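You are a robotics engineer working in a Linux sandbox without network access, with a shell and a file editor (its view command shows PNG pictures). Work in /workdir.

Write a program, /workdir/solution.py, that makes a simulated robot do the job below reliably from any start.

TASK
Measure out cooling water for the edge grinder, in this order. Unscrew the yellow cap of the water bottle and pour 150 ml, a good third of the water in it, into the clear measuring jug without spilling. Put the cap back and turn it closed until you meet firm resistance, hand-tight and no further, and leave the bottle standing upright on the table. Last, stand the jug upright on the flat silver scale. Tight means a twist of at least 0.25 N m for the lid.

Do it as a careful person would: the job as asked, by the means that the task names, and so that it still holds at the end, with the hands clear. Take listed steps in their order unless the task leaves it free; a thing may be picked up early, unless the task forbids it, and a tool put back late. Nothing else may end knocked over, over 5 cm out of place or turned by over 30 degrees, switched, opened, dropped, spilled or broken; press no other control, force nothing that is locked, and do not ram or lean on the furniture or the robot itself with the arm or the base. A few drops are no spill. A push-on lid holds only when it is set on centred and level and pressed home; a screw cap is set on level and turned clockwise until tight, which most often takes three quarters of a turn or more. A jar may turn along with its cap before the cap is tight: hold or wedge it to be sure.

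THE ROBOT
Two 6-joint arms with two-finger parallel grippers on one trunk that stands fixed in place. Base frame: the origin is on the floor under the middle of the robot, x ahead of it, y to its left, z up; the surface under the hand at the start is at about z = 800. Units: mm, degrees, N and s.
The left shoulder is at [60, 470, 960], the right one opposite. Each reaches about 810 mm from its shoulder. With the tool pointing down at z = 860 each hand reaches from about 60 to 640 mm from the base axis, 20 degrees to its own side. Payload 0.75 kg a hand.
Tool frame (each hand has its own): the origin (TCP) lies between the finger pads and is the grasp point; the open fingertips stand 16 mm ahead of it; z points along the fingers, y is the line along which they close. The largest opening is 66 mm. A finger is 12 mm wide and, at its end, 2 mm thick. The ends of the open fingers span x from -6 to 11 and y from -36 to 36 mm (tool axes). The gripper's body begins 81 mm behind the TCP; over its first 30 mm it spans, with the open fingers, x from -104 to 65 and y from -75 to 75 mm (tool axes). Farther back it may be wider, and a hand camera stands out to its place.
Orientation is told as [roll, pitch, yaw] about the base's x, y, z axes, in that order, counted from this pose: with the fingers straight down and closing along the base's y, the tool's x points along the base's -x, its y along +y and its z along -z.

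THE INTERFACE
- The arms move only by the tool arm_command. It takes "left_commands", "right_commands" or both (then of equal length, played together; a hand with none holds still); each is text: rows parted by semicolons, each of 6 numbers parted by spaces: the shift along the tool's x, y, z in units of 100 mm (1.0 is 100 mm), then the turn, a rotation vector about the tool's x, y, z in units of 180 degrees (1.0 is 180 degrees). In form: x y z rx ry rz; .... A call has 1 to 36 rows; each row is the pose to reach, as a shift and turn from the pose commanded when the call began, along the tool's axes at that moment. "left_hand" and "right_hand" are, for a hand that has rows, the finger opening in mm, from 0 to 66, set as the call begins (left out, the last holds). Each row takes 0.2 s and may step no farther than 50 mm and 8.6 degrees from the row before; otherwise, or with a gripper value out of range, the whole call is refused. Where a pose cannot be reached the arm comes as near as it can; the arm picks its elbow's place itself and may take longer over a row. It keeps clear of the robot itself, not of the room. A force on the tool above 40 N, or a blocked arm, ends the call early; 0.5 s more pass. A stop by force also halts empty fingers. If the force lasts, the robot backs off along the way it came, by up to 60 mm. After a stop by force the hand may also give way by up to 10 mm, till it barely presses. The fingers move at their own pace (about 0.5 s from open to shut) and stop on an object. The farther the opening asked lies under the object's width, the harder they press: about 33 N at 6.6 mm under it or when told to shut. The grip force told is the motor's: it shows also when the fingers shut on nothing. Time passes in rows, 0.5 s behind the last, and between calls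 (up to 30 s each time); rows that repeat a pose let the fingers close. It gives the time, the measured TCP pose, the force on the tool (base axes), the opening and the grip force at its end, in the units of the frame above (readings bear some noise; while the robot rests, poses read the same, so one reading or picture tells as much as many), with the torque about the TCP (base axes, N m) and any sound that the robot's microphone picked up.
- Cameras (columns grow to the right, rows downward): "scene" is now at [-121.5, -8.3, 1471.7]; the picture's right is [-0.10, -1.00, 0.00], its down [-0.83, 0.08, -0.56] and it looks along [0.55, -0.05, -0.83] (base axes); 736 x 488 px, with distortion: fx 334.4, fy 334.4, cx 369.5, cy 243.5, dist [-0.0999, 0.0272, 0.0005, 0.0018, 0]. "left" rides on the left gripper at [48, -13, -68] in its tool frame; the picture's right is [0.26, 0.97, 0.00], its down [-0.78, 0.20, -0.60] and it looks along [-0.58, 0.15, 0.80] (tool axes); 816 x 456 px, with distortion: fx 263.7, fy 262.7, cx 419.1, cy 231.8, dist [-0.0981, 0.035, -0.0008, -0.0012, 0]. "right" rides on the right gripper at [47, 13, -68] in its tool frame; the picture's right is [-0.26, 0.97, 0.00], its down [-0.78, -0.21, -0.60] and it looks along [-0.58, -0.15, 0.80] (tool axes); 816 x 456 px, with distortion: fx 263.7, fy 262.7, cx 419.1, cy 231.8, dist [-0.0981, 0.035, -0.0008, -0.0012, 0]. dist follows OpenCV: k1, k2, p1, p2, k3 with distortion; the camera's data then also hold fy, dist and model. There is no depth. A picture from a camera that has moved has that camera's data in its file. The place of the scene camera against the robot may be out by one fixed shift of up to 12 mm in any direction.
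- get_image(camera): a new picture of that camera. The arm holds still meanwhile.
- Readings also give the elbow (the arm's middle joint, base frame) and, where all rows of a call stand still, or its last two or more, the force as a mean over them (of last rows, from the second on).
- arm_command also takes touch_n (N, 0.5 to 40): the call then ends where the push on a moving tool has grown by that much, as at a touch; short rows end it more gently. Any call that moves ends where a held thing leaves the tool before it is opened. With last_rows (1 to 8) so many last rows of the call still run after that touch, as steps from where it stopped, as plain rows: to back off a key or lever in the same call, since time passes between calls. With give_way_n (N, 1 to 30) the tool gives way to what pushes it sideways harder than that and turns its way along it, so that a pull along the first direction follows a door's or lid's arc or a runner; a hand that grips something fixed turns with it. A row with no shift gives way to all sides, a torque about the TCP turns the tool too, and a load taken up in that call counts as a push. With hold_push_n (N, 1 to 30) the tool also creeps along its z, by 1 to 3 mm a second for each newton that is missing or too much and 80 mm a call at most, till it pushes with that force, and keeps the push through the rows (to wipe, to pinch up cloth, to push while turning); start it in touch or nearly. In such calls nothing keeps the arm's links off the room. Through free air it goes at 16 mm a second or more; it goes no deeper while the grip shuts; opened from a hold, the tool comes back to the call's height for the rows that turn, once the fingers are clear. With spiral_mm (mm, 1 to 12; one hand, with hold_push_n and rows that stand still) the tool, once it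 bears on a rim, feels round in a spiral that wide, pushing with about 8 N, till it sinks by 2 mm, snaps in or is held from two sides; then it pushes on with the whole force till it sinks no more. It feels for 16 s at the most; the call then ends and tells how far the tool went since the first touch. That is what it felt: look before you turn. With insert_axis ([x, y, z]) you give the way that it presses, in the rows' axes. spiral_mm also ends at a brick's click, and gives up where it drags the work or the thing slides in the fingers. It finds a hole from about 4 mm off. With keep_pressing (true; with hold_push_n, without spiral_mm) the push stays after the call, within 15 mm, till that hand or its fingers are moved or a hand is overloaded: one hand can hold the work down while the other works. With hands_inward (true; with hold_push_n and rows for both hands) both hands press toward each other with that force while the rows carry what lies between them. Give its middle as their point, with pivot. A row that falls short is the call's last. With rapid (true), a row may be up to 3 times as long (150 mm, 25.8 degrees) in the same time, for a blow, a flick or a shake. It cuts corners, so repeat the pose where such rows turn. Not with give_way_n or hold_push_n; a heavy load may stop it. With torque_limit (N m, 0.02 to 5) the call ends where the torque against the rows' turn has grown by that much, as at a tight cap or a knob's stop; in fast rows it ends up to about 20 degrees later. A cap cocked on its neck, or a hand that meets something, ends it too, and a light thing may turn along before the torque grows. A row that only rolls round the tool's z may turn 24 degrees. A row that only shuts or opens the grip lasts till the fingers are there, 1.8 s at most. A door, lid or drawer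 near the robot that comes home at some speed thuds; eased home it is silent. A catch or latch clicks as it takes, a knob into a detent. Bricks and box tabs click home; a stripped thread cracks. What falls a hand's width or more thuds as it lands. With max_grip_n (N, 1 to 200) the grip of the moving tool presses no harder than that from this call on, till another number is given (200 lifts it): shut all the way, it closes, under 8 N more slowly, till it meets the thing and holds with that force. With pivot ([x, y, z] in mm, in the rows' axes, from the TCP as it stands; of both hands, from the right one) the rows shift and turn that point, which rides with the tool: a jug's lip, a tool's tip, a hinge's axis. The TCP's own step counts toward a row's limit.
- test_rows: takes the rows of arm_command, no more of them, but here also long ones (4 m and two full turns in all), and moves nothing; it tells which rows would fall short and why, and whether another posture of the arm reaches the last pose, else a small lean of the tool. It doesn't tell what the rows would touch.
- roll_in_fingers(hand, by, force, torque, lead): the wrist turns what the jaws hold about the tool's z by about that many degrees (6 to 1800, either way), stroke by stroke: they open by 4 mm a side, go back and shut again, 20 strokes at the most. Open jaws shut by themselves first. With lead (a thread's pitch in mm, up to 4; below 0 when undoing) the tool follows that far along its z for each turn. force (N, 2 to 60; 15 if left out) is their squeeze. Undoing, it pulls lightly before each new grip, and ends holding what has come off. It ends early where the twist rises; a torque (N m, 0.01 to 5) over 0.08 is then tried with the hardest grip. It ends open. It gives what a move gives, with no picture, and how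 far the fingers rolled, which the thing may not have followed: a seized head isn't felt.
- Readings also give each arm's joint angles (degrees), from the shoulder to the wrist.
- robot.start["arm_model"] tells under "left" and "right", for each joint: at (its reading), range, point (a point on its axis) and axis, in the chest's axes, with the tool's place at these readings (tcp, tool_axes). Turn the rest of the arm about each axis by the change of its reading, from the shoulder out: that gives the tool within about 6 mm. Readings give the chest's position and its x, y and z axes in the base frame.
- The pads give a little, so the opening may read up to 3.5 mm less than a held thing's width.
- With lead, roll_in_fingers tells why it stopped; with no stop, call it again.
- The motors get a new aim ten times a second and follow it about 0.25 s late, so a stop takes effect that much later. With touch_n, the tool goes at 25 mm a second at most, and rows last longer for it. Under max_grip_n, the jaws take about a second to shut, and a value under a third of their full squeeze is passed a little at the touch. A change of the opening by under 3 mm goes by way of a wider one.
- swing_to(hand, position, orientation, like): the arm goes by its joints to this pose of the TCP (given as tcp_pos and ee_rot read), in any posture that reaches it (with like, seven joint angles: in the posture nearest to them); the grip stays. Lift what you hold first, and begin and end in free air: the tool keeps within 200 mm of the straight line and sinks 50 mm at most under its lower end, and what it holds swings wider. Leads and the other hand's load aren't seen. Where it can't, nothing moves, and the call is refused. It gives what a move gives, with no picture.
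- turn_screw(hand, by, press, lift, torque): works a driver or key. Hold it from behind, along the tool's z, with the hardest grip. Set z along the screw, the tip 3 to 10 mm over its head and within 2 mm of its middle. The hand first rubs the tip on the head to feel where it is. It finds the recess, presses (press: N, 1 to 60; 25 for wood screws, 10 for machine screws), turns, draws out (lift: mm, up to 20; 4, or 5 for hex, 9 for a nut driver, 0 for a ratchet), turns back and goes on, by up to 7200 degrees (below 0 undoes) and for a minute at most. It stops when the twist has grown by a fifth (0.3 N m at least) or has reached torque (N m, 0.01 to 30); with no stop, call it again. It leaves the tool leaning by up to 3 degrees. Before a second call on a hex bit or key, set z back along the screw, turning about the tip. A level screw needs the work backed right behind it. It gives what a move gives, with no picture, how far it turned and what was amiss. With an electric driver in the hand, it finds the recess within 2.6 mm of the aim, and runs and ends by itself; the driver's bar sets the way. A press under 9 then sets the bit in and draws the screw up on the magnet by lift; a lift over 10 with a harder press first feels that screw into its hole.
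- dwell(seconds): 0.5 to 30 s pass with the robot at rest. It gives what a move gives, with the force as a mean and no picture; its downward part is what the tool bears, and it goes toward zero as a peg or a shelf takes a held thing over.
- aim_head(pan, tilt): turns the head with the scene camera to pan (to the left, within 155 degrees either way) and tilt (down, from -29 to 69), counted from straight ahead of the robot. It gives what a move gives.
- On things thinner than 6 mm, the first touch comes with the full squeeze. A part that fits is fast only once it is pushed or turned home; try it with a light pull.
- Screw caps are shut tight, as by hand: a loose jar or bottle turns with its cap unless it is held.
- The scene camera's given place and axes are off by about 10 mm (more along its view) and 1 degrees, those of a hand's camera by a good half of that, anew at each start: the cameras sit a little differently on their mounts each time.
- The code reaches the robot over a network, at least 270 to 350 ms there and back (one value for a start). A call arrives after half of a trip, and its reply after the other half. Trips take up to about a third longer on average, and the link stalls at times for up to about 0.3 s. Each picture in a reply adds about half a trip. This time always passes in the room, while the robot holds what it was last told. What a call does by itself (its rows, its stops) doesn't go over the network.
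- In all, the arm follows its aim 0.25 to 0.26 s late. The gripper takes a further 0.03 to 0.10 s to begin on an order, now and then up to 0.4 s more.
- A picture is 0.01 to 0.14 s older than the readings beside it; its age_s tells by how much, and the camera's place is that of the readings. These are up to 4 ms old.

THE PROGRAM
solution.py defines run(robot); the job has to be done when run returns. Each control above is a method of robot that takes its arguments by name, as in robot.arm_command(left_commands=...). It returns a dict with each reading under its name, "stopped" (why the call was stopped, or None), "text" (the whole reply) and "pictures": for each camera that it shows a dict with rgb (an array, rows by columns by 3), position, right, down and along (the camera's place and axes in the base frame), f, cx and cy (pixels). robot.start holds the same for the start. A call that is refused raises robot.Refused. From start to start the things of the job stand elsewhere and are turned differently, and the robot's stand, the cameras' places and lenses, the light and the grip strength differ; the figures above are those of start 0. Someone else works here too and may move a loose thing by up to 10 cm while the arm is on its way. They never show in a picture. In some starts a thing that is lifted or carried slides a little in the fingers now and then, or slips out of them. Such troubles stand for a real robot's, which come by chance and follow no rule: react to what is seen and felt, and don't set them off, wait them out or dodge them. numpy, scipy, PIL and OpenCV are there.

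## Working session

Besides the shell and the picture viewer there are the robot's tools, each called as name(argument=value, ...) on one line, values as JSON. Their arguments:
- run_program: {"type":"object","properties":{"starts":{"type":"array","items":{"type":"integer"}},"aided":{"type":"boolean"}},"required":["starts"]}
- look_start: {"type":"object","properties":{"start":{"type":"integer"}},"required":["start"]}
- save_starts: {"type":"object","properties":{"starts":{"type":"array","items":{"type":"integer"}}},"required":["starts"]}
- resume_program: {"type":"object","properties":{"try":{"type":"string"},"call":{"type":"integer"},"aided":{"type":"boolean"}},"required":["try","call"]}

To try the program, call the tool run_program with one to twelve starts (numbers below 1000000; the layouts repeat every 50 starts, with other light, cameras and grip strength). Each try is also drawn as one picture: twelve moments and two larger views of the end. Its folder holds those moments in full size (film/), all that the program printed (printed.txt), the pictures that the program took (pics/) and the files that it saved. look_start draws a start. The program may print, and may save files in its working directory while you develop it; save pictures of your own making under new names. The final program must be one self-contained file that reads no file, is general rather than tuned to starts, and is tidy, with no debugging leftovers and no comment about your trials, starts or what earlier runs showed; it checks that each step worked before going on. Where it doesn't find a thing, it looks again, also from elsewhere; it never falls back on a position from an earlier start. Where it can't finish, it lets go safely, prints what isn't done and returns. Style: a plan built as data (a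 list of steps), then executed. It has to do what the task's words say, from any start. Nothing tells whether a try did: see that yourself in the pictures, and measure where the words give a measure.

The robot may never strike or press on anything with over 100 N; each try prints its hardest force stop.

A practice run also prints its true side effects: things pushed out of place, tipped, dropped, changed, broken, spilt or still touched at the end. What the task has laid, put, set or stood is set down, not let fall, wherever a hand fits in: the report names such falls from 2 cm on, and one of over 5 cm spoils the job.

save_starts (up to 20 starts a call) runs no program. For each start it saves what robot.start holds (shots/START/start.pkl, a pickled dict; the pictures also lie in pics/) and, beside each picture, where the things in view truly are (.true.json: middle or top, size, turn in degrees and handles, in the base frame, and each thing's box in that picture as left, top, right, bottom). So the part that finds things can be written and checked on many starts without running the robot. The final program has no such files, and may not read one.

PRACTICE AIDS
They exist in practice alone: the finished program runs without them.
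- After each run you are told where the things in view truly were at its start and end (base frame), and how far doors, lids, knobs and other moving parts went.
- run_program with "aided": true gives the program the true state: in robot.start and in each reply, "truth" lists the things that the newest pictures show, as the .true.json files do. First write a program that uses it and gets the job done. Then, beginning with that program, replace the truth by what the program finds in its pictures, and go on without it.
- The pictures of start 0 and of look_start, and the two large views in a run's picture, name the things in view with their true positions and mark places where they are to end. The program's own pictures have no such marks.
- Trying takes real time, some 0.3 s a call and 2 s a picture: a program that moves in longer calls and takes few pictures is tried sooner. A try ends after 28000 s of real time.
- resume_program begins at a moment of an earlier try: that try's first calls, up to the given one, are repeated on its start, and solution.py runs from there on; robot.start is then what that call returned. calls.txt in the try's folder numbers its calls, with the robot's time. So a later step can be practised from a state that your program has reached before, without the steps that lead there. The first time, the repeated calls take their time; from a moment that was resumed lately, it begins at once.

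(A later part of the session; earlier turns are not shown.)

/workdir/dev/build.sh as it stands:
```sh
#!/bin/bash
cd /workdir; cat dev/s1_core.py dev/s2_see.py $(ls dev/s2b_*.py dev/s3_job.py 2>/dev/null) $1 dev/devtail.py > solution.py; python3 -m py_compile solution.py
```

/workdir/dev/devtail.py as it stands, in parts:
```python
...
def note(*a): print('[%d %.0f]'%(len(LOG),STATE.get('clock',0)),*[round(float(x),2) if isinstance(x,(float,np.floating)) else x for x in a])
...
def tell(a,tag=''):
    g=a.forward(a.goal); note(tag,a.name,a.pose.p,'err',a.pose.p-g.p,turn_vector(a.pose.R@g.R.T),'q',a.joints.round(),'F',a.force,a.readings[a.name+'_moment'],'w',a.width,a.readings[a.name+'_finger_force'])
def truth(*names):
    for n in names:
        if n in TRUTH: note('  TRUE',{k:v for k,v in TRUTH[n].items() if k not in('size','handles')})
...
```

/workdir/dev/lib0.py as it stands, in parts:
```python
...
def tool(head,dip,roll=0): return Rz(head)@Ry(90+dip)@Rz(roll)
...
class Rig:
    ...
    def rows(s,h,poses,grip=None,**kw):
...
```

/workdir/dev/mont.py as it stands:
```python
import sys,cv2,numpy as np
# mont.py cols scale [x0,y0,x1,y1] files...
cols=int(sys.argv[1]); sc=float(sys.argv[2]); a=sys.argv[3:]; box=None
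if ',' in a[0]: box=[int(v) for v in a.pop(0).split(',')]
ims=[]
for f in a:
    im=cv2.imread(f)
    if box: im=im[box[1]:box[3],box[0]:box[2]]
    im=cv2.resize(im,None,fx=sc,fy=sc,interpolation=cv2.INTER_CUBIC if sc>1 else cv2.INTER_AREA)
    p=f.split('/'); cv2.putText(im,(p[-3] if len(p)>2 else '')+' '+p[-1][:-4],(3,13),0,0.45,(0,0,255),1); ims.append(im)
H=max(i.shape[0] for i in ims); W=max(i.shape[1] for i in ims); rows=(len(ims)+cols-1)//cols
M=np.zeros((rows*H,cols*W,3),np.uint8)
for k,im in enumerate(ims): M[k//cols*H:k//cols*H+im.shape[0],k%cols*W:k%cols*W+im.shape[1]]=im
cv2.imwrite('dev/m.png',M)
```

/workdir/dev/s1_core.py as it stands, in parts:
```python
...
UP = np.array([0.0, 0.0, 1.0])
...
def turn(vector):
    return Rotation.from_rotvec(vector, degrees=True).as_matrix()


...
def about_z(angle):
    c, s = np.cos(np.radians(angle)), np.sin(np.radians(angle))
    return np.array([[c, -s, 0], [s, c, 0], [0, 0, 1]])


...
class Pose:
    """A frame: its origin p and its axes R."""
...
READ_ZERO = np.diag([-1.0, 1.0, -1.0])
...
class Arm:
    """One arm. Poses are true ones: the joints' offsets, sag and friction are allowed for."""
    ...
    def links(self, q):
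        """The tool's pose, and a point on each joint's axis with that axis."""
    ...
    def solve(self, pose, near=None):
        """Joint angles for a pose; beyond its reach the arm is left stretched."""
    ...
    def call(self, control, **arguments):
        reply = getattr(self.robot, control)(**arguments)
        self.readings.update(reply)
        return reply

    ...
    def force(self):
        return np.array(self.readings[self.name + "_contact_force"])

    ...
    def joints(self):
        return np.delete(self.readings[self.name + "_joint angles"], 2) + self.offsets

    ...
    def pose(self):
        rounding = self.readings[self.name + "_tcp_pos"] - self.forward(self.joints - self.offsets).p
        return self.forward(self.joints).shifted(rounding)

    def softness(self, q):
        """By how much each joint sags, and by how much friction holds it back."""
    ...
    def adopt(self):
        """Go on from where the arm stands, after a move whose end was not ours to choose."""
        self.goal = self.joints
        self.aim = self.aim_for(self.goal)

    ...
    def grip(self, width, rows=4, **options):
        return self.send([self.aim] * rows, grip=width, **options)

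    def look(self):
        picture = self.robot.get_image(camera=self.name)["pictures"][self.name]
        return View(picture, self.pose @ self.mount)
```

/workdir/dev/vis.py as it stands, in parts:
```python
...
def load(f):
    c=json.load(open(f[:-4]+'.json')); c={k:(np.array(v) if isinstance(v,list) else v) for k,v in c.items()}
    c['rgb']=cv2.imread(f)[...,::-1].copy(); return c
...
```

```bash
cd /workdir && P=runs/007_start0/pics && python3 dev/mont.py 2 1 $P/053_left.png $P/062_left.png $P/081_right.png $P/083_right.png $P/087_right.png $P/088_left.png
```

```text
(no output)
```

View /workdir/dev/m.png

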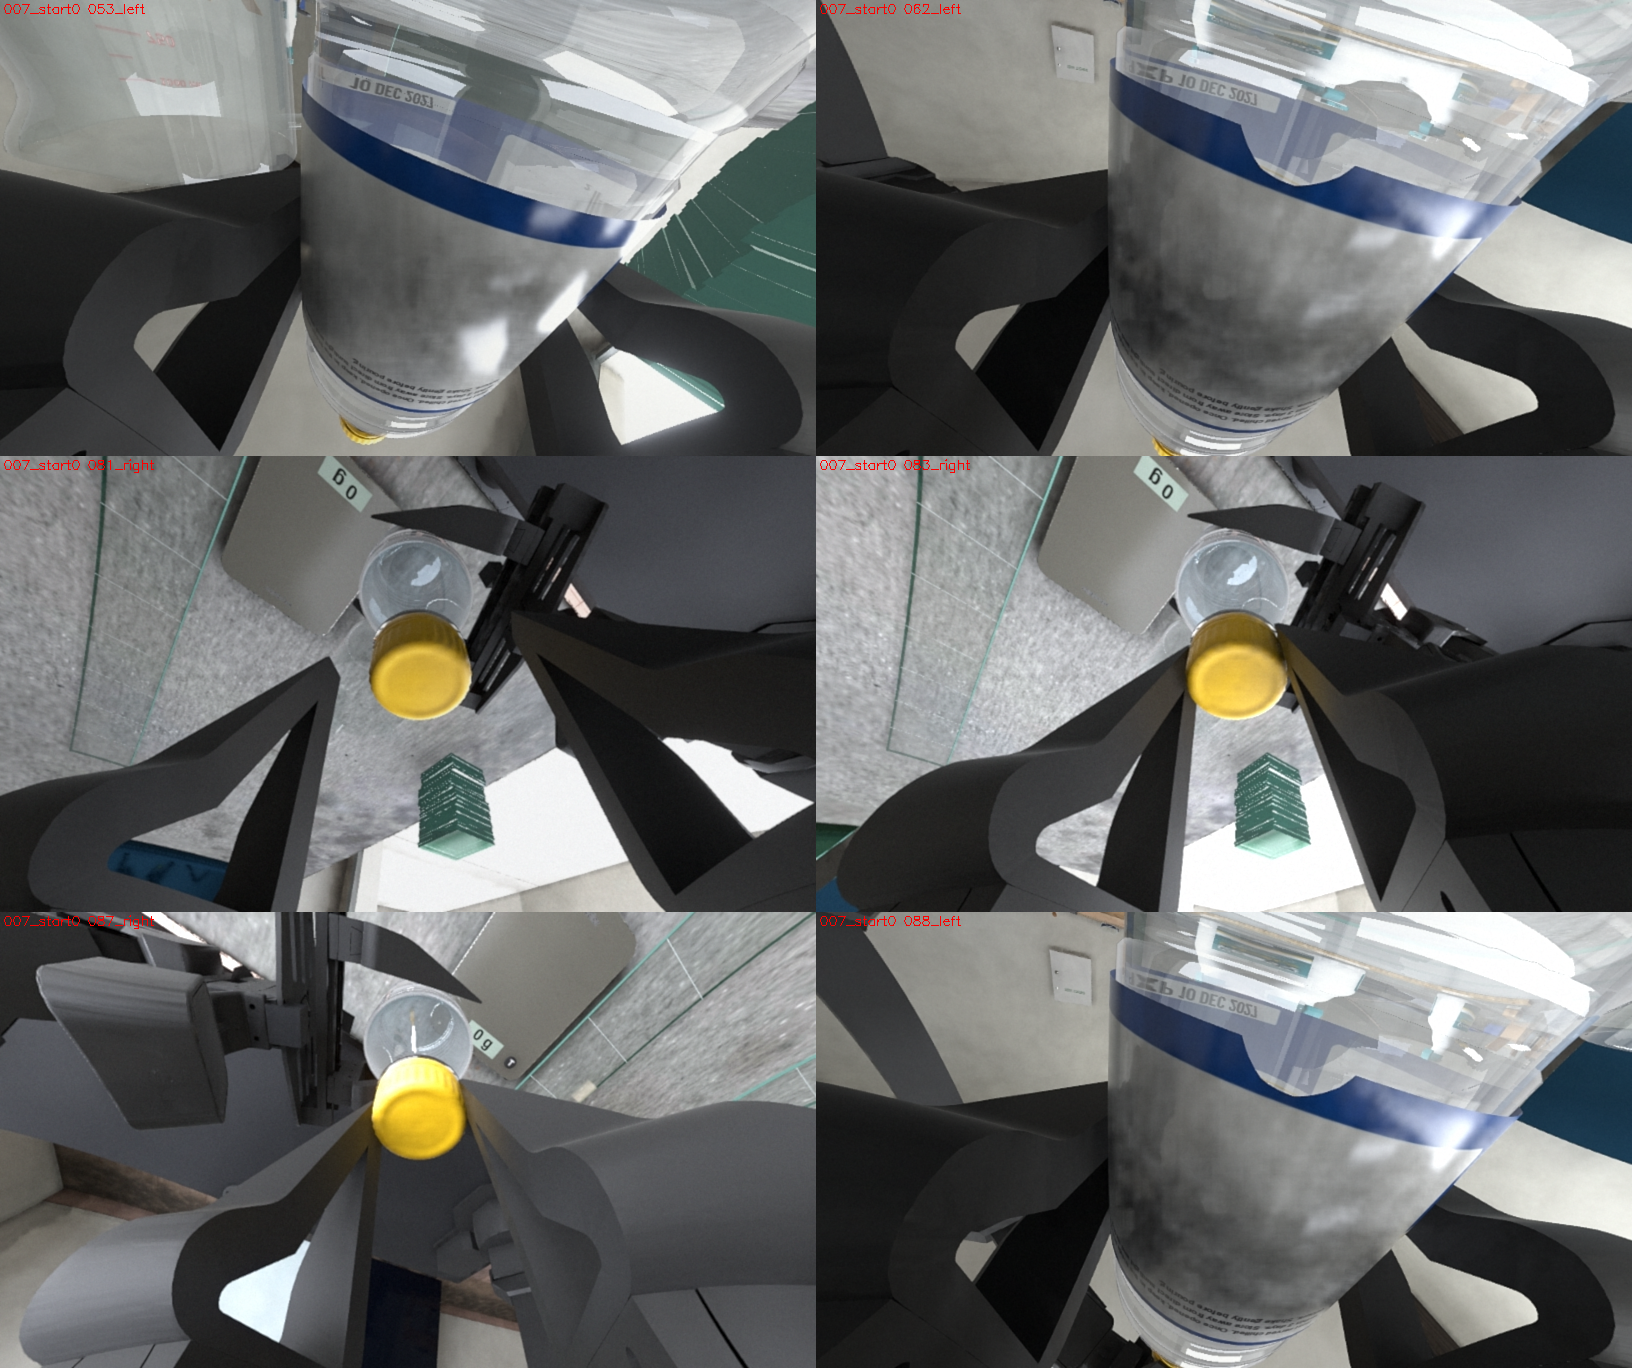

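```bash
cd /workdir && python3 -c "
import pickle,numpy as np
np.set_printoptions(precision=1,suppress=True,linewidth=200)
L,K=pickle.load(open('runs/007_start0/log.pkl','rb'))
for i,l in enumerate(L):
    if i>=39 and l['name']!='get_image':
        s=l['state']; print(i+1,l['name'],[k for k in l['kw']][:1],s['clock'],s['left_tcp_pos'],s['left_contact_force'],s['left_moment'],s['left_joint angles'],'|',s['right_tcp_pos'],s['right_contact_force'])
print(L[66]['text'])
"; cat runs/007_start0/*.txt | grep -i -A8 'side eff' | head -30; ls runs/007_start0
```

```text
40 arm_command ['left_commands'] 88.8 [465.4, 145.3, 893.0] [-1.2, -1.2, -0.2] [-0.08, -0.12, 0.11] [38.6, 32.9, 0.0, 126.2, -0.4, -67.4, 0.5] | [250.4, -324.9, 1202.3] [1.1, -0.2, 1.3]
42 arm_command ['left_commands'] 94.2 [466.8, 147.7, 1066.8] [-0.1, 0.6, -4.6] [-0.01, 0.05, 0.0] [38.3, 3.6, 0.0, 122.9, -0.3, -33.7, 0.3] | [250.4, -325.0, 1202.4] [0.5, 0.3, -0.9]
43 arm_command ['left_commands'] 99.1 [304.5, -109.8, 1004.1] [0.0, -0.4, -5.8] [-0.27, -0.18, -0.05] [66.9, 27.7, 0.0, 99.9, -1.2, -34.6, 0.9] | [250.4, -325.0, 1202.4] [0.7, 0.9, 0.4]
44 arm_command ['left_commands'] 100.8 [304.3, -110.1, 1005.0] [1.6, -5.3, -4.1] [0.2, 0.15, 0.06] [67.0, 27.7, 0.0, 99.9, -1.0, -34.7, 0.9] | [250.4, -325.0, 1202.4] [0.3, 0.4, -0.3]
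45 arm_command ['left_commands'] 102.4 [304.4, -110.4, 1007.4] [-3.3, 4.0, -5.8] [-0.46, -0.17, 0.04] [67.0, 27.5, 0.0, 99.7, -1.0, -34.6, 0.7] | [250.4, -325.0, 1202.3] [0.4, -0.4, 0.8]
46 arm_command ['left_commands'] 104.1 [304.7, -109.6, 1015.9] [1.0, -2.9, -2.7] [-0.48, -0.13, 0.04] [67.0, 26.8, 0.0, 99.8, -0.7, -34.6, 0.7] | [250.4, -325.0, 1202.3] [1.0, 0.8, 0.6]
47 arm_command ['left_commands'] 105.8 [304.5, -109.7, 1011.0] [1.1, -3.3, -4.3] [-0.5, -0.15, 0.05] [67.0, 27.2, 0.0, 99.8, -0.8, -34.8, 0.7] | [250.4, -325.0, 1202.3] [1.1, 0.2, 0.0]
50 arm_command ['right_commands'] 110.9 [304.5, -109.2, 1009.7] [1.6, -3.5, -3.4] [-0.3, -0.1, 0.06] [67.0, 27.2, 0.0, 100.0, -0.9, -34.7, 0.7] | [276.0, -118.0, 1178.3] [-1.7, -3.4, -5.2]
51 arm_command ['right_commands'] 112.6 [304.5, -109.1, 1009.4] [0.7, -3.7, -4.9] [-0.32, -0.06, 0.03] [67.0, 27.2, 0.0, 100.0, -0.9, -34.7, 0.7] | [276.7, -117.4, 1178.4] [7.6, 10.7, 10.3]
52 arm_command ['right_commands'] 114.3 [304.5, -109.0, 1009.2] [0.4, -2.4, -4.9] [-0.26, -0.05, 0.08] [67.0, 27.2, 0.0, 100.0, -0.9, -34.7, 0.7] | [277.4, -117.2, 1178.3] [-7.9, -14.2, -16.0]
53 arm_command ['right_commands'] 116.0 [304.4, -109.1, 1008.9] [-0.6, -2.0, -4.5] [-0.2, -0.06, 0.04] [67.0, 27.2, 0.0, 100.1, -0.9, -34.7, 0.7] | [278.7, -117.0, 1175.7] [-3.2, -4.9, -8.7]
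54 arm_command ['right_commands'] 117.7 [304.4, -109.0, 1008.7] [0.7, -2.5, -4.2] [-0.22, -0.07, 0.02] [67.0, 27.2, 0.0, 100.1, -0.9, -34.7, 0.7] | [277.9, -117.0, 1177.2] [0.1, -2.7, -3.1]
56 arm_command ['right_commands'] 121.9 [304.4, -108.9, 1008.4] [-0.3, -1.8, -4.5] [-0.18, -0.06, 0.02] [66.9, 27.2, 0.0, 100.1, -0.9, -34.6, 0.7] | [291.9, -76.5, 1145.0] [-1.3, -3.9, -5.4]
57 arm_command ['right_commands'] 123.6 [304.3, -108.8, 1008.1] [-0.3, -1.2, -4.6] [-0.19, -0.06, 0.02] [66.9, 27.2, 0.0, 100.1, -0.9, -34.6, 0.7] | [291.9, -75.6, 1141.3] [11.3, 18.6, 14.3]
58 arm_command ['right_commands'] 125.3 [304.3, -108.8, 1008.0] [-0.9, -0.7, -4.2] [-0.19, -0.01, 0.06] [66.9, 27.2, 0.0, 100.1, -0.9, -34.6, 0.7] | [290.5, -77.0, 1144.7] [-8.3, -15.1, -15.3]
59 arm_command ['right_commands'] 127.0 [304.3, -108.8, 1008.0] [1.0, -0.8, -4.2] [-0.16, -0.01, 0.03] [66.9, 27.2, 0.0, 100.1, -0.9, -34.6, 0.7] | [290.7, -76.6, 1142.7] [-8.2, -11.5, -14.6]
60 arm_command ['right_commands'] 128.8 [304.3, -108.8, 1007.9] [-0.5, -0.3, -5.2] [-0.17, -0.04, 0.04] [66.9, 27.2, 0.0, 100.1, -0.9, -34.6, 0.7] | [291.1, -75.8, 1143.6] [10.4, 17.7, 14.5]
62 arm_command ['right_commands'] 131.8 [304.3, -108.7, 1007.9] [0.0, -0.4, -4.1] [-0.13, -0.05, 0.01] [66.9, 27.2, 0.0, 100.1, -0.9, -34.6, 0.7] | [289.4, -79.3, 1124.1] [5.0, 8.8, 5.1]
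64 arm_command ['right_commands'] 134.6 [304.3, -108.7, 1007.8] [-1.3, -0.6, -3.3] [-0.02, 0.06, 0.01] [66.9, 27.2, 0.0, 100.1, -0.9, -34.6, 0.8] | [289.6, -79.2, 1124.1] [6.7, 10.6, 7.2]
67 roll_in_fingers ['hand'] 180.9 [306.9, -106.1, 999.5] [-0.7, 0.3, -0.6] [-0.02, -0.01, 0.06] [66.6, 27.5, 0.0, 100.6, -0.8, -34.0, 0.6] | [289.8, -82.1, 1124.7] [-4.3, -8.5, -3.9]
clock: 180.9
left_tcp_pos: [306.9, -106.1, 999.5]
left_ee_rot: [0.5, -86.0, -67.6]
left_contact_force: [-0.7, 0.3, -0.6]
left_moment: [-0.02, -0.01, 0.06]
left_gripper_width: 53.0
left_finger_force: 30.1
left_joint angles: [66.6, 27.5, 0.0, 100.6, -0.8, -34.0, 0.6]
left_elbow: [136.0, 294.2, 1198.8]
right_tcp_pos: [289.8, -82.1, 1124.7]
right_ee_rot: [-0.4, 1.6, -125.4]
right_contact_force: [-4.3, -8.5, -3.9]
right_moment: [0.4, -0.25, -0.01]
right_gripper_width: 30.2
right_finger_force: 33.3
right_joint angles: [59.2, 21.3, 0.0, 47.9, 0.3, 109.1, -175.3]
right_elbow: [144.0, -329.1, 1217.9]
chest position: [0.1, -0.1, 960.1]
chest axes: [[1.0, 0.0, 0.0], [0.0, 1.0, 0.0], [0.0, 0.0, 1.0]]
head pan, tilt: [3.0, 47.0]
fingers rolled: -128.0
strokes: 6
stopped: the arm has no room for the strokes
calls.txt
film
film.png
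log.pkl
pics
printed.txt
solution.py
```

```bash
cd /workdir && ls runs/ runs/005_start* runs/006_start4 | head -60; ls dev; cat > dev/t9.py <<'E'
import pickle,sys,numpy as np
exec(open('dev/s1_core.py').read())
np.set_printoptions(precision=3,suppress=True,linewidth=200)
def data(path):
    L,K=pickle.load(open(path,'rb')); rd=dict(L[0]['state']); arms={n:Arm(None,rd,n) for n in('left','right')}; aim={}; out=[]
    for i,l in enumerate(L):
        rd.update(l['state']); kw=l['kw']
        if l['name']=='swing_to': aim[kw['hand']]=Pose(kw['position'],Rotation.from_euler('xyz',kw['orientation'],degrees=True).as_matrix()@READ_ZERO)
        elif l['name']=='arm_command':
            for n in arms:
                if n+'_commands' in kw and n in aim:
                    r=np.array(kw[n+'_commands'].split(';')[-1].split(),float); aim[n]=aim[n]@Pose(r[:3]*100,turn(r[3:]*180))
        elif l['name'] in('get_image',): continue
        for n in aim:
            a=arms[n]; q=a.solve(a.pose,a.joints); qc=a.solve(aim[n],q); tool,P,A=a.links(q)
            tau=(np.cross(tool.p-P,a.force)/1000*A).sum(1)+A@np.array(rd[n+'_moment'])
            upper, fore, hand = np.cross(np.diff([*P[1:4], tool.p], axis=0), -UP) @ A[1] / 1000
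            lev=(np.cross(tool.p - P, -UP) * A).sum(1) / 1000
            out.append(dict(i=i+1,n=n,d=q-qc,tau=tau,g=np.array([upper,fore,hand]),lev=lev,name=l['name'],stopped=l['stopped'],q=q))
    return out
if __name__=='__main__':
  D=data(sys.argv[1]); E=[d for d in D if d['i']<67]
  for n in('left','right',None):
    for j in range(6):
        X=lambda d:np.r_[d['tau'][j],1,{0:[],1:d['g'],2:d['g'][1:],3:[d['lev'][3]],4:[d['lev'][4]],5:[]}[j]]
        S=[d for d in E if n in(None,d['n'])]
        A=np.array([X(d) for d in S]); b=np.array([d['d'][j] for d in S]); c=np.linalg.lstsq(A,b,rcond=None)[0]
        print(n,j,c,'res',np.std(A@c-b).round(3),'raw',b.std().round(3),'after',[round(d['d'][j]-X(d)@c,2) for d in D if d['i']==67 and d['n']==n])
E
python3 dev/t9.py runs/007_start0/log.pkl
```

```text
runs/:
002_start0
003_start9
004_start1
005_start11
005_start17
005_start3
006_start12
006_start19
006_start4
007_start0

runs/005_start11:
calls.txt
film
film.png
log.pkl
pics
printed.txt
solution.py

runs/005_start17:
calls.txt
film
film.png
log.pkl
pics
printed.txt
solution.py

runs/005_start3:
calls.txt
film
film.png
log.pkl
pics
printed.txt
solution.py

runs/006_start4:
calls.txt
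film
film.png
log.pkl
pics
printed.txt
solution.py
X.pkl
ba_006_start12.pkl
ba_006_start19.pkl
ba_006_start4.pkl
build.sh
c1.png
c2.png
chroma.py
crop.png
crop.py
devtail.py
k0.py
lib0.py
m.png
m0.png
m1.png
mont.py
reg.py
s1_core.py
s2_see.py
summ.py
t1.py
t2.py
t3.py
t4.py
t5.py
t6.py
t7.py
t8.py
truecam.py
vis.py
x0.py
x1.py
x2.py
x3.py
x4.py
x5.py
left 0 [-0.03   0.044] res 0.086 raw 0.087 after [np.float64(-0.31)]
left 1 [ 0.157  0.501  4.974  2.224 -3.797] res 0.212 raw 0.581 after [np.float64(0.57)]
left 2 [-0.175 -2.393  6.274  8.784] res 0.329 raw 0.515 after [np.float64(0.38)]
left 3 [ 0.705 -0.065  1.249] res 0.213 raw 0.231 after [np.float64(0.17)]
left 4 [ 0.263  0.505 -1.289] res 0.174 raw 0.242 after [np.float64(0.94)]
left 5 [ 0.36  -0.053] res 0.157 raw 0.158 after [np.float64(-0.12)]
right 0 [0.024 0.003] res 0.069 raw 0.07 after [np.float64(0.07)]
right 1 [ 0.011 -3.053  3.586 14.243 -5.85 ] res 0.202 raw 0.452 after [np.float64(-0.6)]
right 2 [-0.005 -1.299  5.683  3.066] res 0.256 raw 0.27 after [np.float64(0.63)]
right 3 [ 0.171 -0.003  2.758] res 0.076 raw 0.091 after [np.float64(-0.51)]
right 4 [0.045 0.165 1.815] res 0.175 raw 0.189 after [np.float64(-0.07)]
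right 5 [ 0.289 -0.072] res 0.107 raw 0.107 after [np.float64(-172.96)]
None 0 [-0.005  0.022] res 0.081 raw 0.081 after []
None 1 [ 0.077 -0.225  4.362  3.541 -0.307] res 0.278 raw 0.559 after []
None 2 [-0.033 -0.889  3.729  3.012] res 0.371 raw 0.413 after []
None 3 [ 0.425 -0.033  1.98 ] res 0.168 raw 0.179 after []
None 4 [0.087 0.234 0.608] res 0.206 raw 0.243 after []
None 5 [ 0.43  -0.062] res 0.135 raw 0.136 after []
```

```bash
cd /workdir && python3 -c "
import sys; sys.argv=['x']; __name__='m'
exec(open('dev/t9.py').read())
np.set_printoptions(precision=2)
D=data('runs/007_start0/log.pkl')
for n,lo in(('right',50),('left',36)):
  for d in D:
    if d['n']==n and d['i']>=lo: print(d['i'],n,d['d'],d['tau'])
"
```

```text
50 right [ 0.18  0.97  0.38 -0.13  0.23 -0.01] [-0.06  1.31  1.57  0.09  0.78 -0.08]
51 right [ 0.14  0.93  0.43 -0.14 -0.08  0.05] [-0.39 -1.35 -3.37 -0.22 -2.64  0.03]
52 right [ 0.07  1.3  -0.13 -0.14  0.31  0.08] [-0.26  2.69  4.69 -0.04  2.96 -0.04]
53 right [-0.15  1.21  0.58  0.06 -0.21  0.06] [ 0.11  2.2   2.49 -0.02  1.08 -0.05]
54 right [-0.06  1.23  0.21  0.06  0.03  0.15] [-0.56  0.85  1.   -0.25  0.52 -0.06]
56 right [-0.06  1.68 -0.51 -0.03  0.45 -0.05] [-0.36  1.64  1.62 -0.11  0.76 -0.03]
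57 right [-0.04  1.64  0.34  0.06 -0.07 -0.13] [-0.14 -2.3  -4.97 -0.01 -4.13  0.  ]
58 right [0.02 1.31 0.18 0.06 0.23 0.13] [-0.16  3.35  4.77 -0.08  3.1  -0.07]
59 right [0.02 1.35 0.53 0.06 0.03 0.13] [0.53 3.68 4.46 0.18 2.5  0.03]
60 right [ 0.03  1.47  0.15  0.06 -0.   -0.26] [ 0.02 -2.46 -4.82  0.05 -3.8  -0.02]
62 right [ 0.08  1.06  0.81 -0.04 -0.26  0.08] [ 0.1  -0.39 -2.15  0.08 -1.79 -0.03]
64 right [ 0.1   1.12  0.72 -0.14 -0.23  0.01] [-0.1  -0.8  -2.84 -0.17 -2.15 -0.08]
67 right [   0.06    0.9     0.93   -0.54    0.17 -173.03] [-0.3  -0.28  1.53 -0.14  1.45  0.01]
37 left [-0.01  1.18  0.19  0.12  0.46 -0.27] [-0.28  2.55  1.02  0.04  0.78 -0.04]
38 left [ 0.06  1.24  0.2   0.3   0.09 -0.1 ] [-0.14  0.04  0.34  0.04  0.15  0.  ]
40 left [ 0.07  1.24  0.16  0.1   0.03 -0.06] [ 0.77 -0.03 -0.03 -0.21 -0.1  -0.01]
42 left [-0.11  1.65  0.58  0.28  0.34 -0.22] [-0.21  2.37  2.14  0.07  0.96  0.04]
43 left [-0.03  2.09  0.53 -0.42  0.5   0.21] [ 0.15  3.35  2.14 -0.11  0.83 -0.07]
44 left [ 0.02  2.05  0.46 -0.31  0.51  0.29] [0.31 3.07 0.97 0.02 1.   0.07]
45 left [ 0.02  1.94  0.34 -0.3   0.44  0.08] [ 0.9   2.93  3.   -0.14  0.71  0.02]
46 left [ 0.02  1.11  0.3  -0.01  0.71  0.09] [0.09 1.38 0.13 0.05 0.02 0.07]
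47 left [ 0.02  1.59  0.44 -0.1   0.29  0.08] [0.12 2.36 0.71 0.04 0.31 0.06]
50 left [-0.03  1.56  0.56 -0.29  0.5   0.15] [-0.13  2.01  0.45  0.07  0.33  0.02]
51 left [-0.03  1.58  0.6  -0.3   0.44  0.16] [ 0.47  2.94  1.13 -0.02  0.62  0.07]
52 left [-0.04  1.58  0.63 -0.31  0.4   0.17] [0.28 2.94 1.44 0.02 0.7  0.06]
53 left [-0.02  1.59  0.61 -0.28  0.52  0.14] [ 0.8   2.7   1.46 -0.11  0.67  0.02]
54 left [-0.03  1.6   0.64 -0.29  0.48  0.15] [ 0.19  2.54  1.12 -0.01  0.58  0.02]
56 left [ 0.01  1.58  0.66 -0.04  0.58 -0.05] [ 0.59  2.71  1.49 -0.09  0.69  0.01]
57 left [ 0.02  1.6   0.71 -0.03  0.52 -0.06] [ 0.45  2.74  1.63 -0.06  0.71  0.02]
58 left [ 0.02  1.61  0.71 -0.03  0.5  -0.06] [ 0.63  2.47  1.6  -0.04  0.65  0.07]
59 left [ 0.02  1.61  0.71 -0.03  0.5  -0.06] [-0.41  2.54  1.47  0.13  0.68  0.05]
60 left [ 0.02  1.62  0.72 -0.03  0.49 -0.06] [ 0.32  3.1   2.09 -0.02  0.86  0.03]
62 left [ 0.02  1.6   0.74 -0.03  0.48 -0.05] [ 0.09  2.45  1.59 -0.01  0.67  0.  ]
64 left [ 0.02  1.62  0.74 -0.03  0.46  0.05] [ 0.89  2.08  1.44 -0.11  0.66  0.06]
67 left [-0.27  1.85  1.15  0.09  1.22 -0.17] [ 0.27  0.33  0.35 -0.02  0.1   0.  ]
```

```bash
cd /workdir
cat > dev/mkstate0.py <<'E'
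import pickle,sys,base64,numpy as np
exec(open('dev/s1_core.py').read())
L,K=pickle.load(open('runs/007_start0/log.pkl','rb')); aim={}
for l in L[:66]:
    kw=l['kw']
    if l['name']=='swing_to': aim[kw['hand']]=Pose(kw['position'],Rotation.from_euler('xyz',kw['orientation'],degrees=True).as_matrix()@READ_ZERO)
    elif l['name']=='arm_command':
        for n in aim:
            if n+'_commands' in kw:
                r=np.array(kw[n+'_commands'].split(';')[-1].split(),float); aim[n]=aim[n]@Pose(r[:3]*100,turn(r[3:]*180))
c=K['cal'][0][1]
print('CAL=',{k:[np.array(x).tolist() for x in v] for k,v in c.items()}); print('AIM=',{n:(a.p.tolist(),a.R.tolist()) for n,a in aim.items()})
E
python3 dev/mkstate0.py > dev/st0.py
cat > dev/x6b.py <<'E'
def main(robot):
    rd=dict(robot.start); L,R=arms=[Arm(robot,rd,n) for n in('left','right')]
    for a in arms:
        o,p,M=map(np.array,CAL[a.name]); a.offsets=o; a.mount=Pose(p,M); a.adopt(); a.aim=Pose(*map(np.array,AIM[a.name]))
    def roll(by,dz=0,step=12,**o):
        n=int(np.ceil(abs(by)/step)); rows='; '.join(f'0 0 {dz/100*k/n:.5f} 0 0 {by/180*k/n:.5f}' for k in range(1,n+1))
        r=R.call('arm_command',right_commands=rows,**o); R.aim=R.aim@Pose([0,0,dz],about_z(by)); R.goal=R.joints; return r['stopped']
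    def show(t): tell(R,t); tell(L); R.look(); truth('water bottle','lid')
    R.grip(44); roll(160,step=22); show('back'); R.grip(0); show('grip')
    roll(-20,-.2,step=3); show('20')
    for k in range(3): roll(-100,-.8); show('100')
    roll(1e-3,-8); R.grip(0); show('pull')
    roll(1e-3,8); 
    R.grip(0); show('down')
E
cat dev/st0.py dev/x6b.py > dev/x6.py; dev/build.sh dev/x6.py
```

```text
(no output)
```

resume_program(try="007_start0", call=66, aided=true)

```text
start 0: the program ran to its end; ended at 163 s after 19 calls; force stops 0; side effects: water is still touched; water/cap is still touched; picture: runs/008_start0/film.png
truly, at the start (base frame, mm): water bottle middle [448.0, 159.0, 906.0], turned 11.0 degrees; measuring jug middle [475.0, -30.0, 872.0], turned 0.0 degrees; bench scale pan top [408.0, -190.0, 818.0], turned -90.0 degrees; lid middle [448.0, 159.0, 1010.0], turned 10.0 degrees; bench scale tare button middle [304.0, -245.0, 819.0], slid to -0.0 (shut 0.0, open 2.0); bench scale middle [390.0, -190.0, 809.0], turned -90.0 degrees; top square of the stack middle [625.0, 316.0, 973.0], turned -89.0 degrees; stacked glass square middle [627.0, 315.0, 968.0], turned -90.0 degrees; stacked glass square middle [624.0, 317.0, 963.0], turned -90.0 degrees; stacked glass square middle [624.0, 316.0, 958.0], turned -90.0 degrees; stacked glass square middle [624.0, 314.0, 953.0], turned -89.0 degrees; stacked glass square middle [624.0, 315.0, 948.0], turned -89.0 degrees; stacked glass square middle [624.0, 316.0, 943.0], turned -89.0 degrees; stacked glass square middle [622.0, 315.0, 938.0], turned -89.0 degrees; stacked glass square middle [623.0, 316.0, 933.0], turned -89.0 degrees; tenth square from the top of the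 stack middle [623.0, 316.0, 928.0], turned -89.0 degrees
truly, at the end (base frame, mm): water bottle middle [293.0, -88.0, 1018.0], turned -16.0 degrees; measuring jug middle [475.0, -30.0, 872.0], turned 0.0 degrees; bench scale pan top [408.0, -190.0, 818.0], turned -90.0 degrees; lid middle [292.0, -87.0, 1125.0], turned -61.0 degrees; bench scale middle [390.0, -190.0, 809.0], turned -90.0 degrees; bench scale tare button middle [304.0, -245.0, 819.0], slid to -0.0 (shut 0.0, open 2.0); first square of the single glass strip middle [252.0, -347.0, 802.0], turned -91.0 degrees; second square of the single glass strip middle [361.0, -349.0, 802.0], turned -91.0 degrees; third square of the single glass strip middle [470.0, -351.0, 802.0], turned -91.0 degrees; fourth square of the single glass strip middle [579.0, -352.0, 802.0], turned -91.0 degrees
truly, parts that move: bench scale tare button slides from 0 (shut) to 2 (open) mm: -0 at the start, -0 to -0 on the way, -0 at the end
lt': 1, 'foot_top_z': [911.0, 1125.0]}
[9 149]   TRUE {'name': 'lid', 'centre': [295.0, -85.0, 1123.0], 'yaw': 99.0, 'tilt': 1, 'foot_top_z': [1116.0, 1130.0]}
[10 152] 100 right [ 292.7  -90.5 1126.9] err [-0.5  0.5  0.1] [0. 0. 0.] q [ 58.  22.  47.  -0. 112. -57.] F [-3.6 -8.7 -7.8] [-0.29, 0.28, -0.03] w 29.8 33.3
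[10 152]  left [ 301.2 -108.  1014.1] err [ 1.4  0.9 -0.6] [ 0.2 -0.3  0.1] q [ 67.  27. 101.  -0. -37.  -0.] F [-0.3  0.9 -3.9] [-0.21, -0.1, 0.1] w 53.0 30.6
[11 152]   TRUE {'name': 'water bottle', 'centre': [295.0, -87.0, 1018.0], 'yaw': -16.0, 'tilt': 1, 'foot_top_z': [911.0, 1125.0]}
[11 152]   TRUE {'name': 'lid', 'centre': [294.0, -85.0, 1124.0], 'yaw': -161.0, 'tilt': 1, 'foot_top_z': [1117.0, 1131.0]}
[12 155] 100 right [ 292.1  -87.6 1128. ] err [-0.2 -0.   0.2] [0. 0. 0.] q [  59.   22.   47.    0.  111. -157.] F [-0.1 -0.2 -1.3] [0.01, -0.15, -0.07] w 29.8 33.1
[12 155]  left [ 299.1 -109.2 1013.8] err [-0.7 -0.3 -0.9] [ 0.2 -0.2 -0.1] q [ 67.  27. 101.  -0. -37.   0.] F [ 0.1  0.2 -3.7] [-0.12, -0.13, -0.06] w 53.0 29.7
[13 155]   TRUE {'name': 'water bottle', 'centre': [293.0, -88.0, 1018.0], 'yaw': -16.0, 'tilt': 1, 'foot_top_z': [911.0, 1125.0]}
[13 155]   TRUE {'name': 'lid', 'centre': [292.0, -87.0, 1125.0], 'yaw': -61.0, 'tilt': 2, 'foot_top_z': [1118.0, 1132.0]}
[15 159] pull right [ 290.3  -89.6 1139.6] err [-0.3  0.7  0.3] [ 0.1 -0.1  0.1] q [  59.   22.   44.    0.  113. -157.] F [-10.8 -17.9 -14.7] [0.26, -0.29, -0.04] w 29.8 33.0
[15 159]  left [ 299.1 -109.3 1013.9] err [-0.7 -0.4 -0.8] [ 0.2 -0.2 -0.2] q [ 68.  27. 101.  -0. -37.   0.] F [-0.2  1.1 -4.7] [-0.01, -0.11, -0.04] w 53.0 30.2
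[16 159]   TRUE {'name': 'water bottle', 'centre': [293.0, -88.0, 1018.0], 'yaw': -16.0, 'tilt': 1, 'foot_top_z': [911.0, 1125.0]}
[16 159]   TRUE {'name': 'lid', 'centre': [290.0, -89.0, 1136.0], 'yaw': -61.0, 'tilt': 2, 'foot_top_z': [1129.0, 1144.0]}
[18 162] down right [ 292.   -87.6 1127.9] err [ 0.3 -0.6 -1.7] [-0.3  0.1 -0. ] q [  59.   22.   46.   -0.  112. -157.] F [6.8 9.5 8.9] [-0.52, 0.0, 0.02] w 29.8 32.9
[18 162]  left [ 299.1 -109.2 1014. ] err [-0.7 -0.3 -0.7] [ 0.2 -0.2 -0.1] q [ 67.  27. 101.  -0. -37.   0.] F [-0.7 -0.8 -4.1] [0.0, -0.09, -0.06] w 53.0 30.9
[19 162]   TRUE {'name': 'water bottle', 'centre': [293.0, -88.0, 1018.0], 'yaw': -16.0, 'tilt': 1, 'foot_top_z': [911.0, 1125.0]}
[19 162]   TRUE {'name': 'lid', 'centre': [292.0, -87.0, 1125.0], 'yaw': -61.0, 'tilt': 0, 'foot_top_z': [1118.0, 1131.0]}
cpu 0
```

```bash
cd /workdir && head -20 runs/008_start0/printed.txt | cut -c1-230; P=runs/008_start0/pics; ls $P/*.png | tail -9; python3 dev/mont.py 4 2 320,60,540,300 $(ls $P/*right.png | tail -8)
```

```text
[2 140] back right [ 291.1  -86.7 1124.7] err [-0.3  0.1 -0.1] [0. 0. 0.] q [ 59.  22.  47.  -0. 111. 162.] F [-2.1 -3.2 -2.9] [0.05, -0.08, -0.05] w 43.9 0.0
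[2 140]  left [ 299.4 -108.8 1014.4] err [-0.4  0.1 -0.3] [0. 0. 0.] q [ 67.  27. 101.  -0. -37.   0.] F [-0.4 -0.1 -4.7] [-0.1, -0.01, 0.01] w 53.0 30.5
[3 140]   TRUE {'name': 'water bottle', 'centre': [293.0, -88.0, 1018.0], 'yaw': -16.0, 'tilt': 1, 'foot_top_z': [911.0, 1126.0]}
[3 140]   TRUE {'name': 'lid', 'centre': [292.0, -85.0, 1122.0], 'yaw': -16.0, 'tilt': 1, 'foot_top_z': [1115.0, 1129.0]}
[4 142] grip right [ 290.7  -86.4 1124.8] err [-0.7  0.4  0. ] [ 0.1  0.1 -0.5] q [ 59.  22.  47.   0. 111. 162.] F [-0.3 -0.1 -0.6] [0.15, 0.19, 0.11] w 30.2 32.8
[4 142]  left [ 299.8 -108.7 1014.4] err [-0.   0.2 -0.3] [0. 0. 0.] q [ 67.  27. 101.  -0. -37.   0.] F [-0.1  0.5 -3.6] [-0.13, 0.0, -0.01] w 53.0 30.5
[5 142]   TRUE {'name': 'water bottle', 'centre': [294.0, -87.0, 1018.0], 'yaw': -16.0, 'tilt': 1, 'foot_top_z': [911.0, 1126.0]}
[5 142]   TRUE {'name': 'lid', 'centre': [293.0, -85.0, 1122.0], 'yaw': -16.0, 'tilt': 1, 'foot_top_z': [1115.0, 1129.0]}
[6 145] 20 right [ 290.4  -86.1 1124.8] err [ 0.1 -0.1 -0.4] [0. 0. 0.] q [ 59.  22.  47.   0. 111. 144.] F [ 4.2 10.2  7.3] [-0.24, 0.14, -0.4] w 29.8 33.1
[6 145]  left [ 300.1 -108.8 1014.5] err [ 0.3  0.1 -0.2] [ 0.1 -0.2 -0. ] q [ 67.  27. 101.  -0. -37.  -0.] F [-0.1 -1.5 -3.8] [-0.02, -0.11, 0.3] w 53.0 30.3
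[7 145]   TRUE {'name': 'water bottle', 'centre': [294.0, -87.0, 1018.0], 'yaw': -16.0, 'tilt': 1, 'foot_top_z': [911.0, 1126.0]}
[7 145]   TRUE {'name': 'lid', 'centre': [293.0, -86.0, 1122.0], 'yaw': -1.0, 'tilt': 1, 'foot_top_z': [1115.0, 1129.0]}
[8 149] 100 right [ 290.4  -89.  1125.6] err [ 0.1  0.1 -0.1] [0. 0. 0.] q [ 59.  22.  47.  -0. 111.  43.] F [-12.2 -19.4 -14.1] [-0.16, -0.26, -0.12] w 29.8 33.0
[8 149]  left [ 302.9 -107.6 1013.9] err [ 3.   1.4 -0.8] [ 0.3 -0.3  0.3] q [ 67.  27. 101.  -0. -37.  -0.] F [ 1.1  0.4 -1.7] [0.64, 0.17, 0.01] w 53.0 30.1
[9 149]   TRUE {'name': 'water bottle', 'centre': [296.0, -86.0, 1018.0], 'yaw': -16.0, 'tilt': 1, 'foot_top_z': [911.0, 1125.0]}
[9 149]   TRUE {'name': 'lid', 'centre': [295.0, -85.0, 1123.0], 'yaw': 99.0, 'tilt': 1, 'foot_top_z': [1116.0, 1130.0]}
[10 152] 100 right [ 292.7  -90.5 1126.9] err [-0.5  0.5  0.1] [0. 0. 0.] q [ 58.  22.  47.  -0. 112. -57.] F [-3.6 -8.7 -7.8] [-0.29, 0.28, -0.03] w 29.8 33.3
[10 152]  left [ 301.2 -108.  1014.1] err [ 1.4  0.9 -0.6] [ 0.2 -0.3  0.1] q [ 67.  27. 101.  -0. -37.  -0.] F [-0.3  0.9 -3.9] [-0.21, -0.1, 0.1] w 53.0 30.6
[11 152]   TRUE {'name': 'water bottle', 'centre': [295.0, -87.0, 1018.0], 'yaw': -16.0, 'tilt': 1, 'foot_top_z': [911.0, 1125.0]}
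[11 152]   TRUE {'name': 'lid', 'centre': [294.0, -85.0, 1124.0], 'yaw': -161.0, 'tilt': 1, 'foot_top_z': [1117.0, 1131.0]}
runs/008_start0/pics/086_scene.png
runs/008_start0/pics/089_right.png
runs/008_start0/pics/091_right.png
runs/008_start0/pics/094_right.png
runs/008_start0/pics/096_right.png
runs/008_start0/pics/099_right.png
runs/008_start0/pics/101_right.png
runs/008_start0/pics/104_right.png
runs/008_start0/pics/108_right.png
```

View /workdir/dev/m.png

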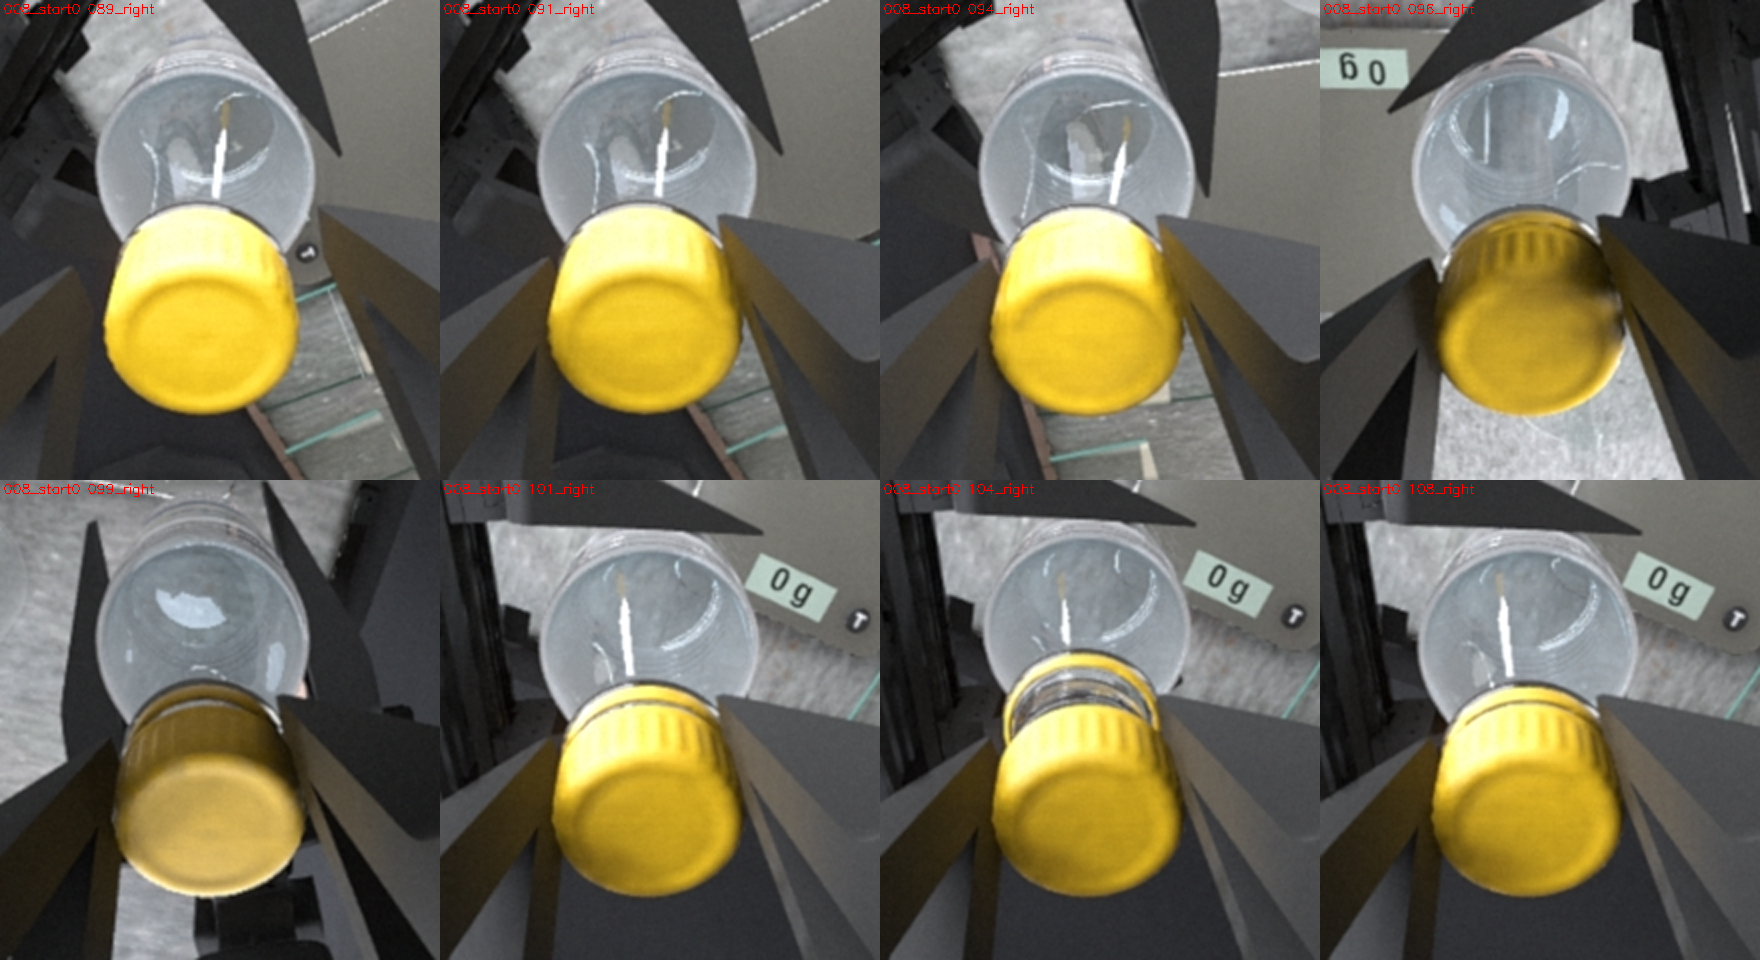

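```bash
cd /workdir
python3 - <<'E'
s=open('/workdir/dev/x6b.py').read()
s=s[:s.index("    R.grip(44)")]+'''    R.aim=R.aim@Pose([0,0,-2.6],about_z(160-320))
    def mz(t): note(t,'q6',R.joints[5],'Mz',rd['right_moment'][2],rd['left_moment'][2],'z',R.pose.p[2],L.pose.p[2],'Fz',L.force[2])
    roll(100,.8); mz('100'); roll(100,.8); mz('200'); roll(60,.5); mz('260'); R.look(); truth('lid','water bottle')
    R.grip(44); roll(-200,step=22); R.grip(0); mz('regrip')
    s=roll(70,.5,step=2,torque_limit=0.3); mz(s); R.look(); truth('lid','water bottle')
    for k in range(6):
        roll(2,0,step=1); mz('+2')
    R.look(); truth('lid','water bottle')
    R.grip(50); roll(1e-3,-40); tell(R); tell(L)
    for k in range(6):
        R.call('dwell',seconds=20); note(rd['left_contact_force'],rd['left_moment'],rd['right_contact_force'],L.pose.p,R.pose.p)
    for a in arms: q=a.joints-a.offsets; note(a.name,(q-a.solve(a.aim,q)).round(2).tolist(),a.softness(q)[0].round(2).tolist())
'''
open('/workdir/dev/x6b.py','w').write(s)
E
cat dev/st0.py dev/x6b.py > dev/x6.py; dev/build.sh dev/x6.py; tail -2 runs/008_start0/calls.txt
```

```text
84 162.1 s arm_command
85 162.5 s get_image
```

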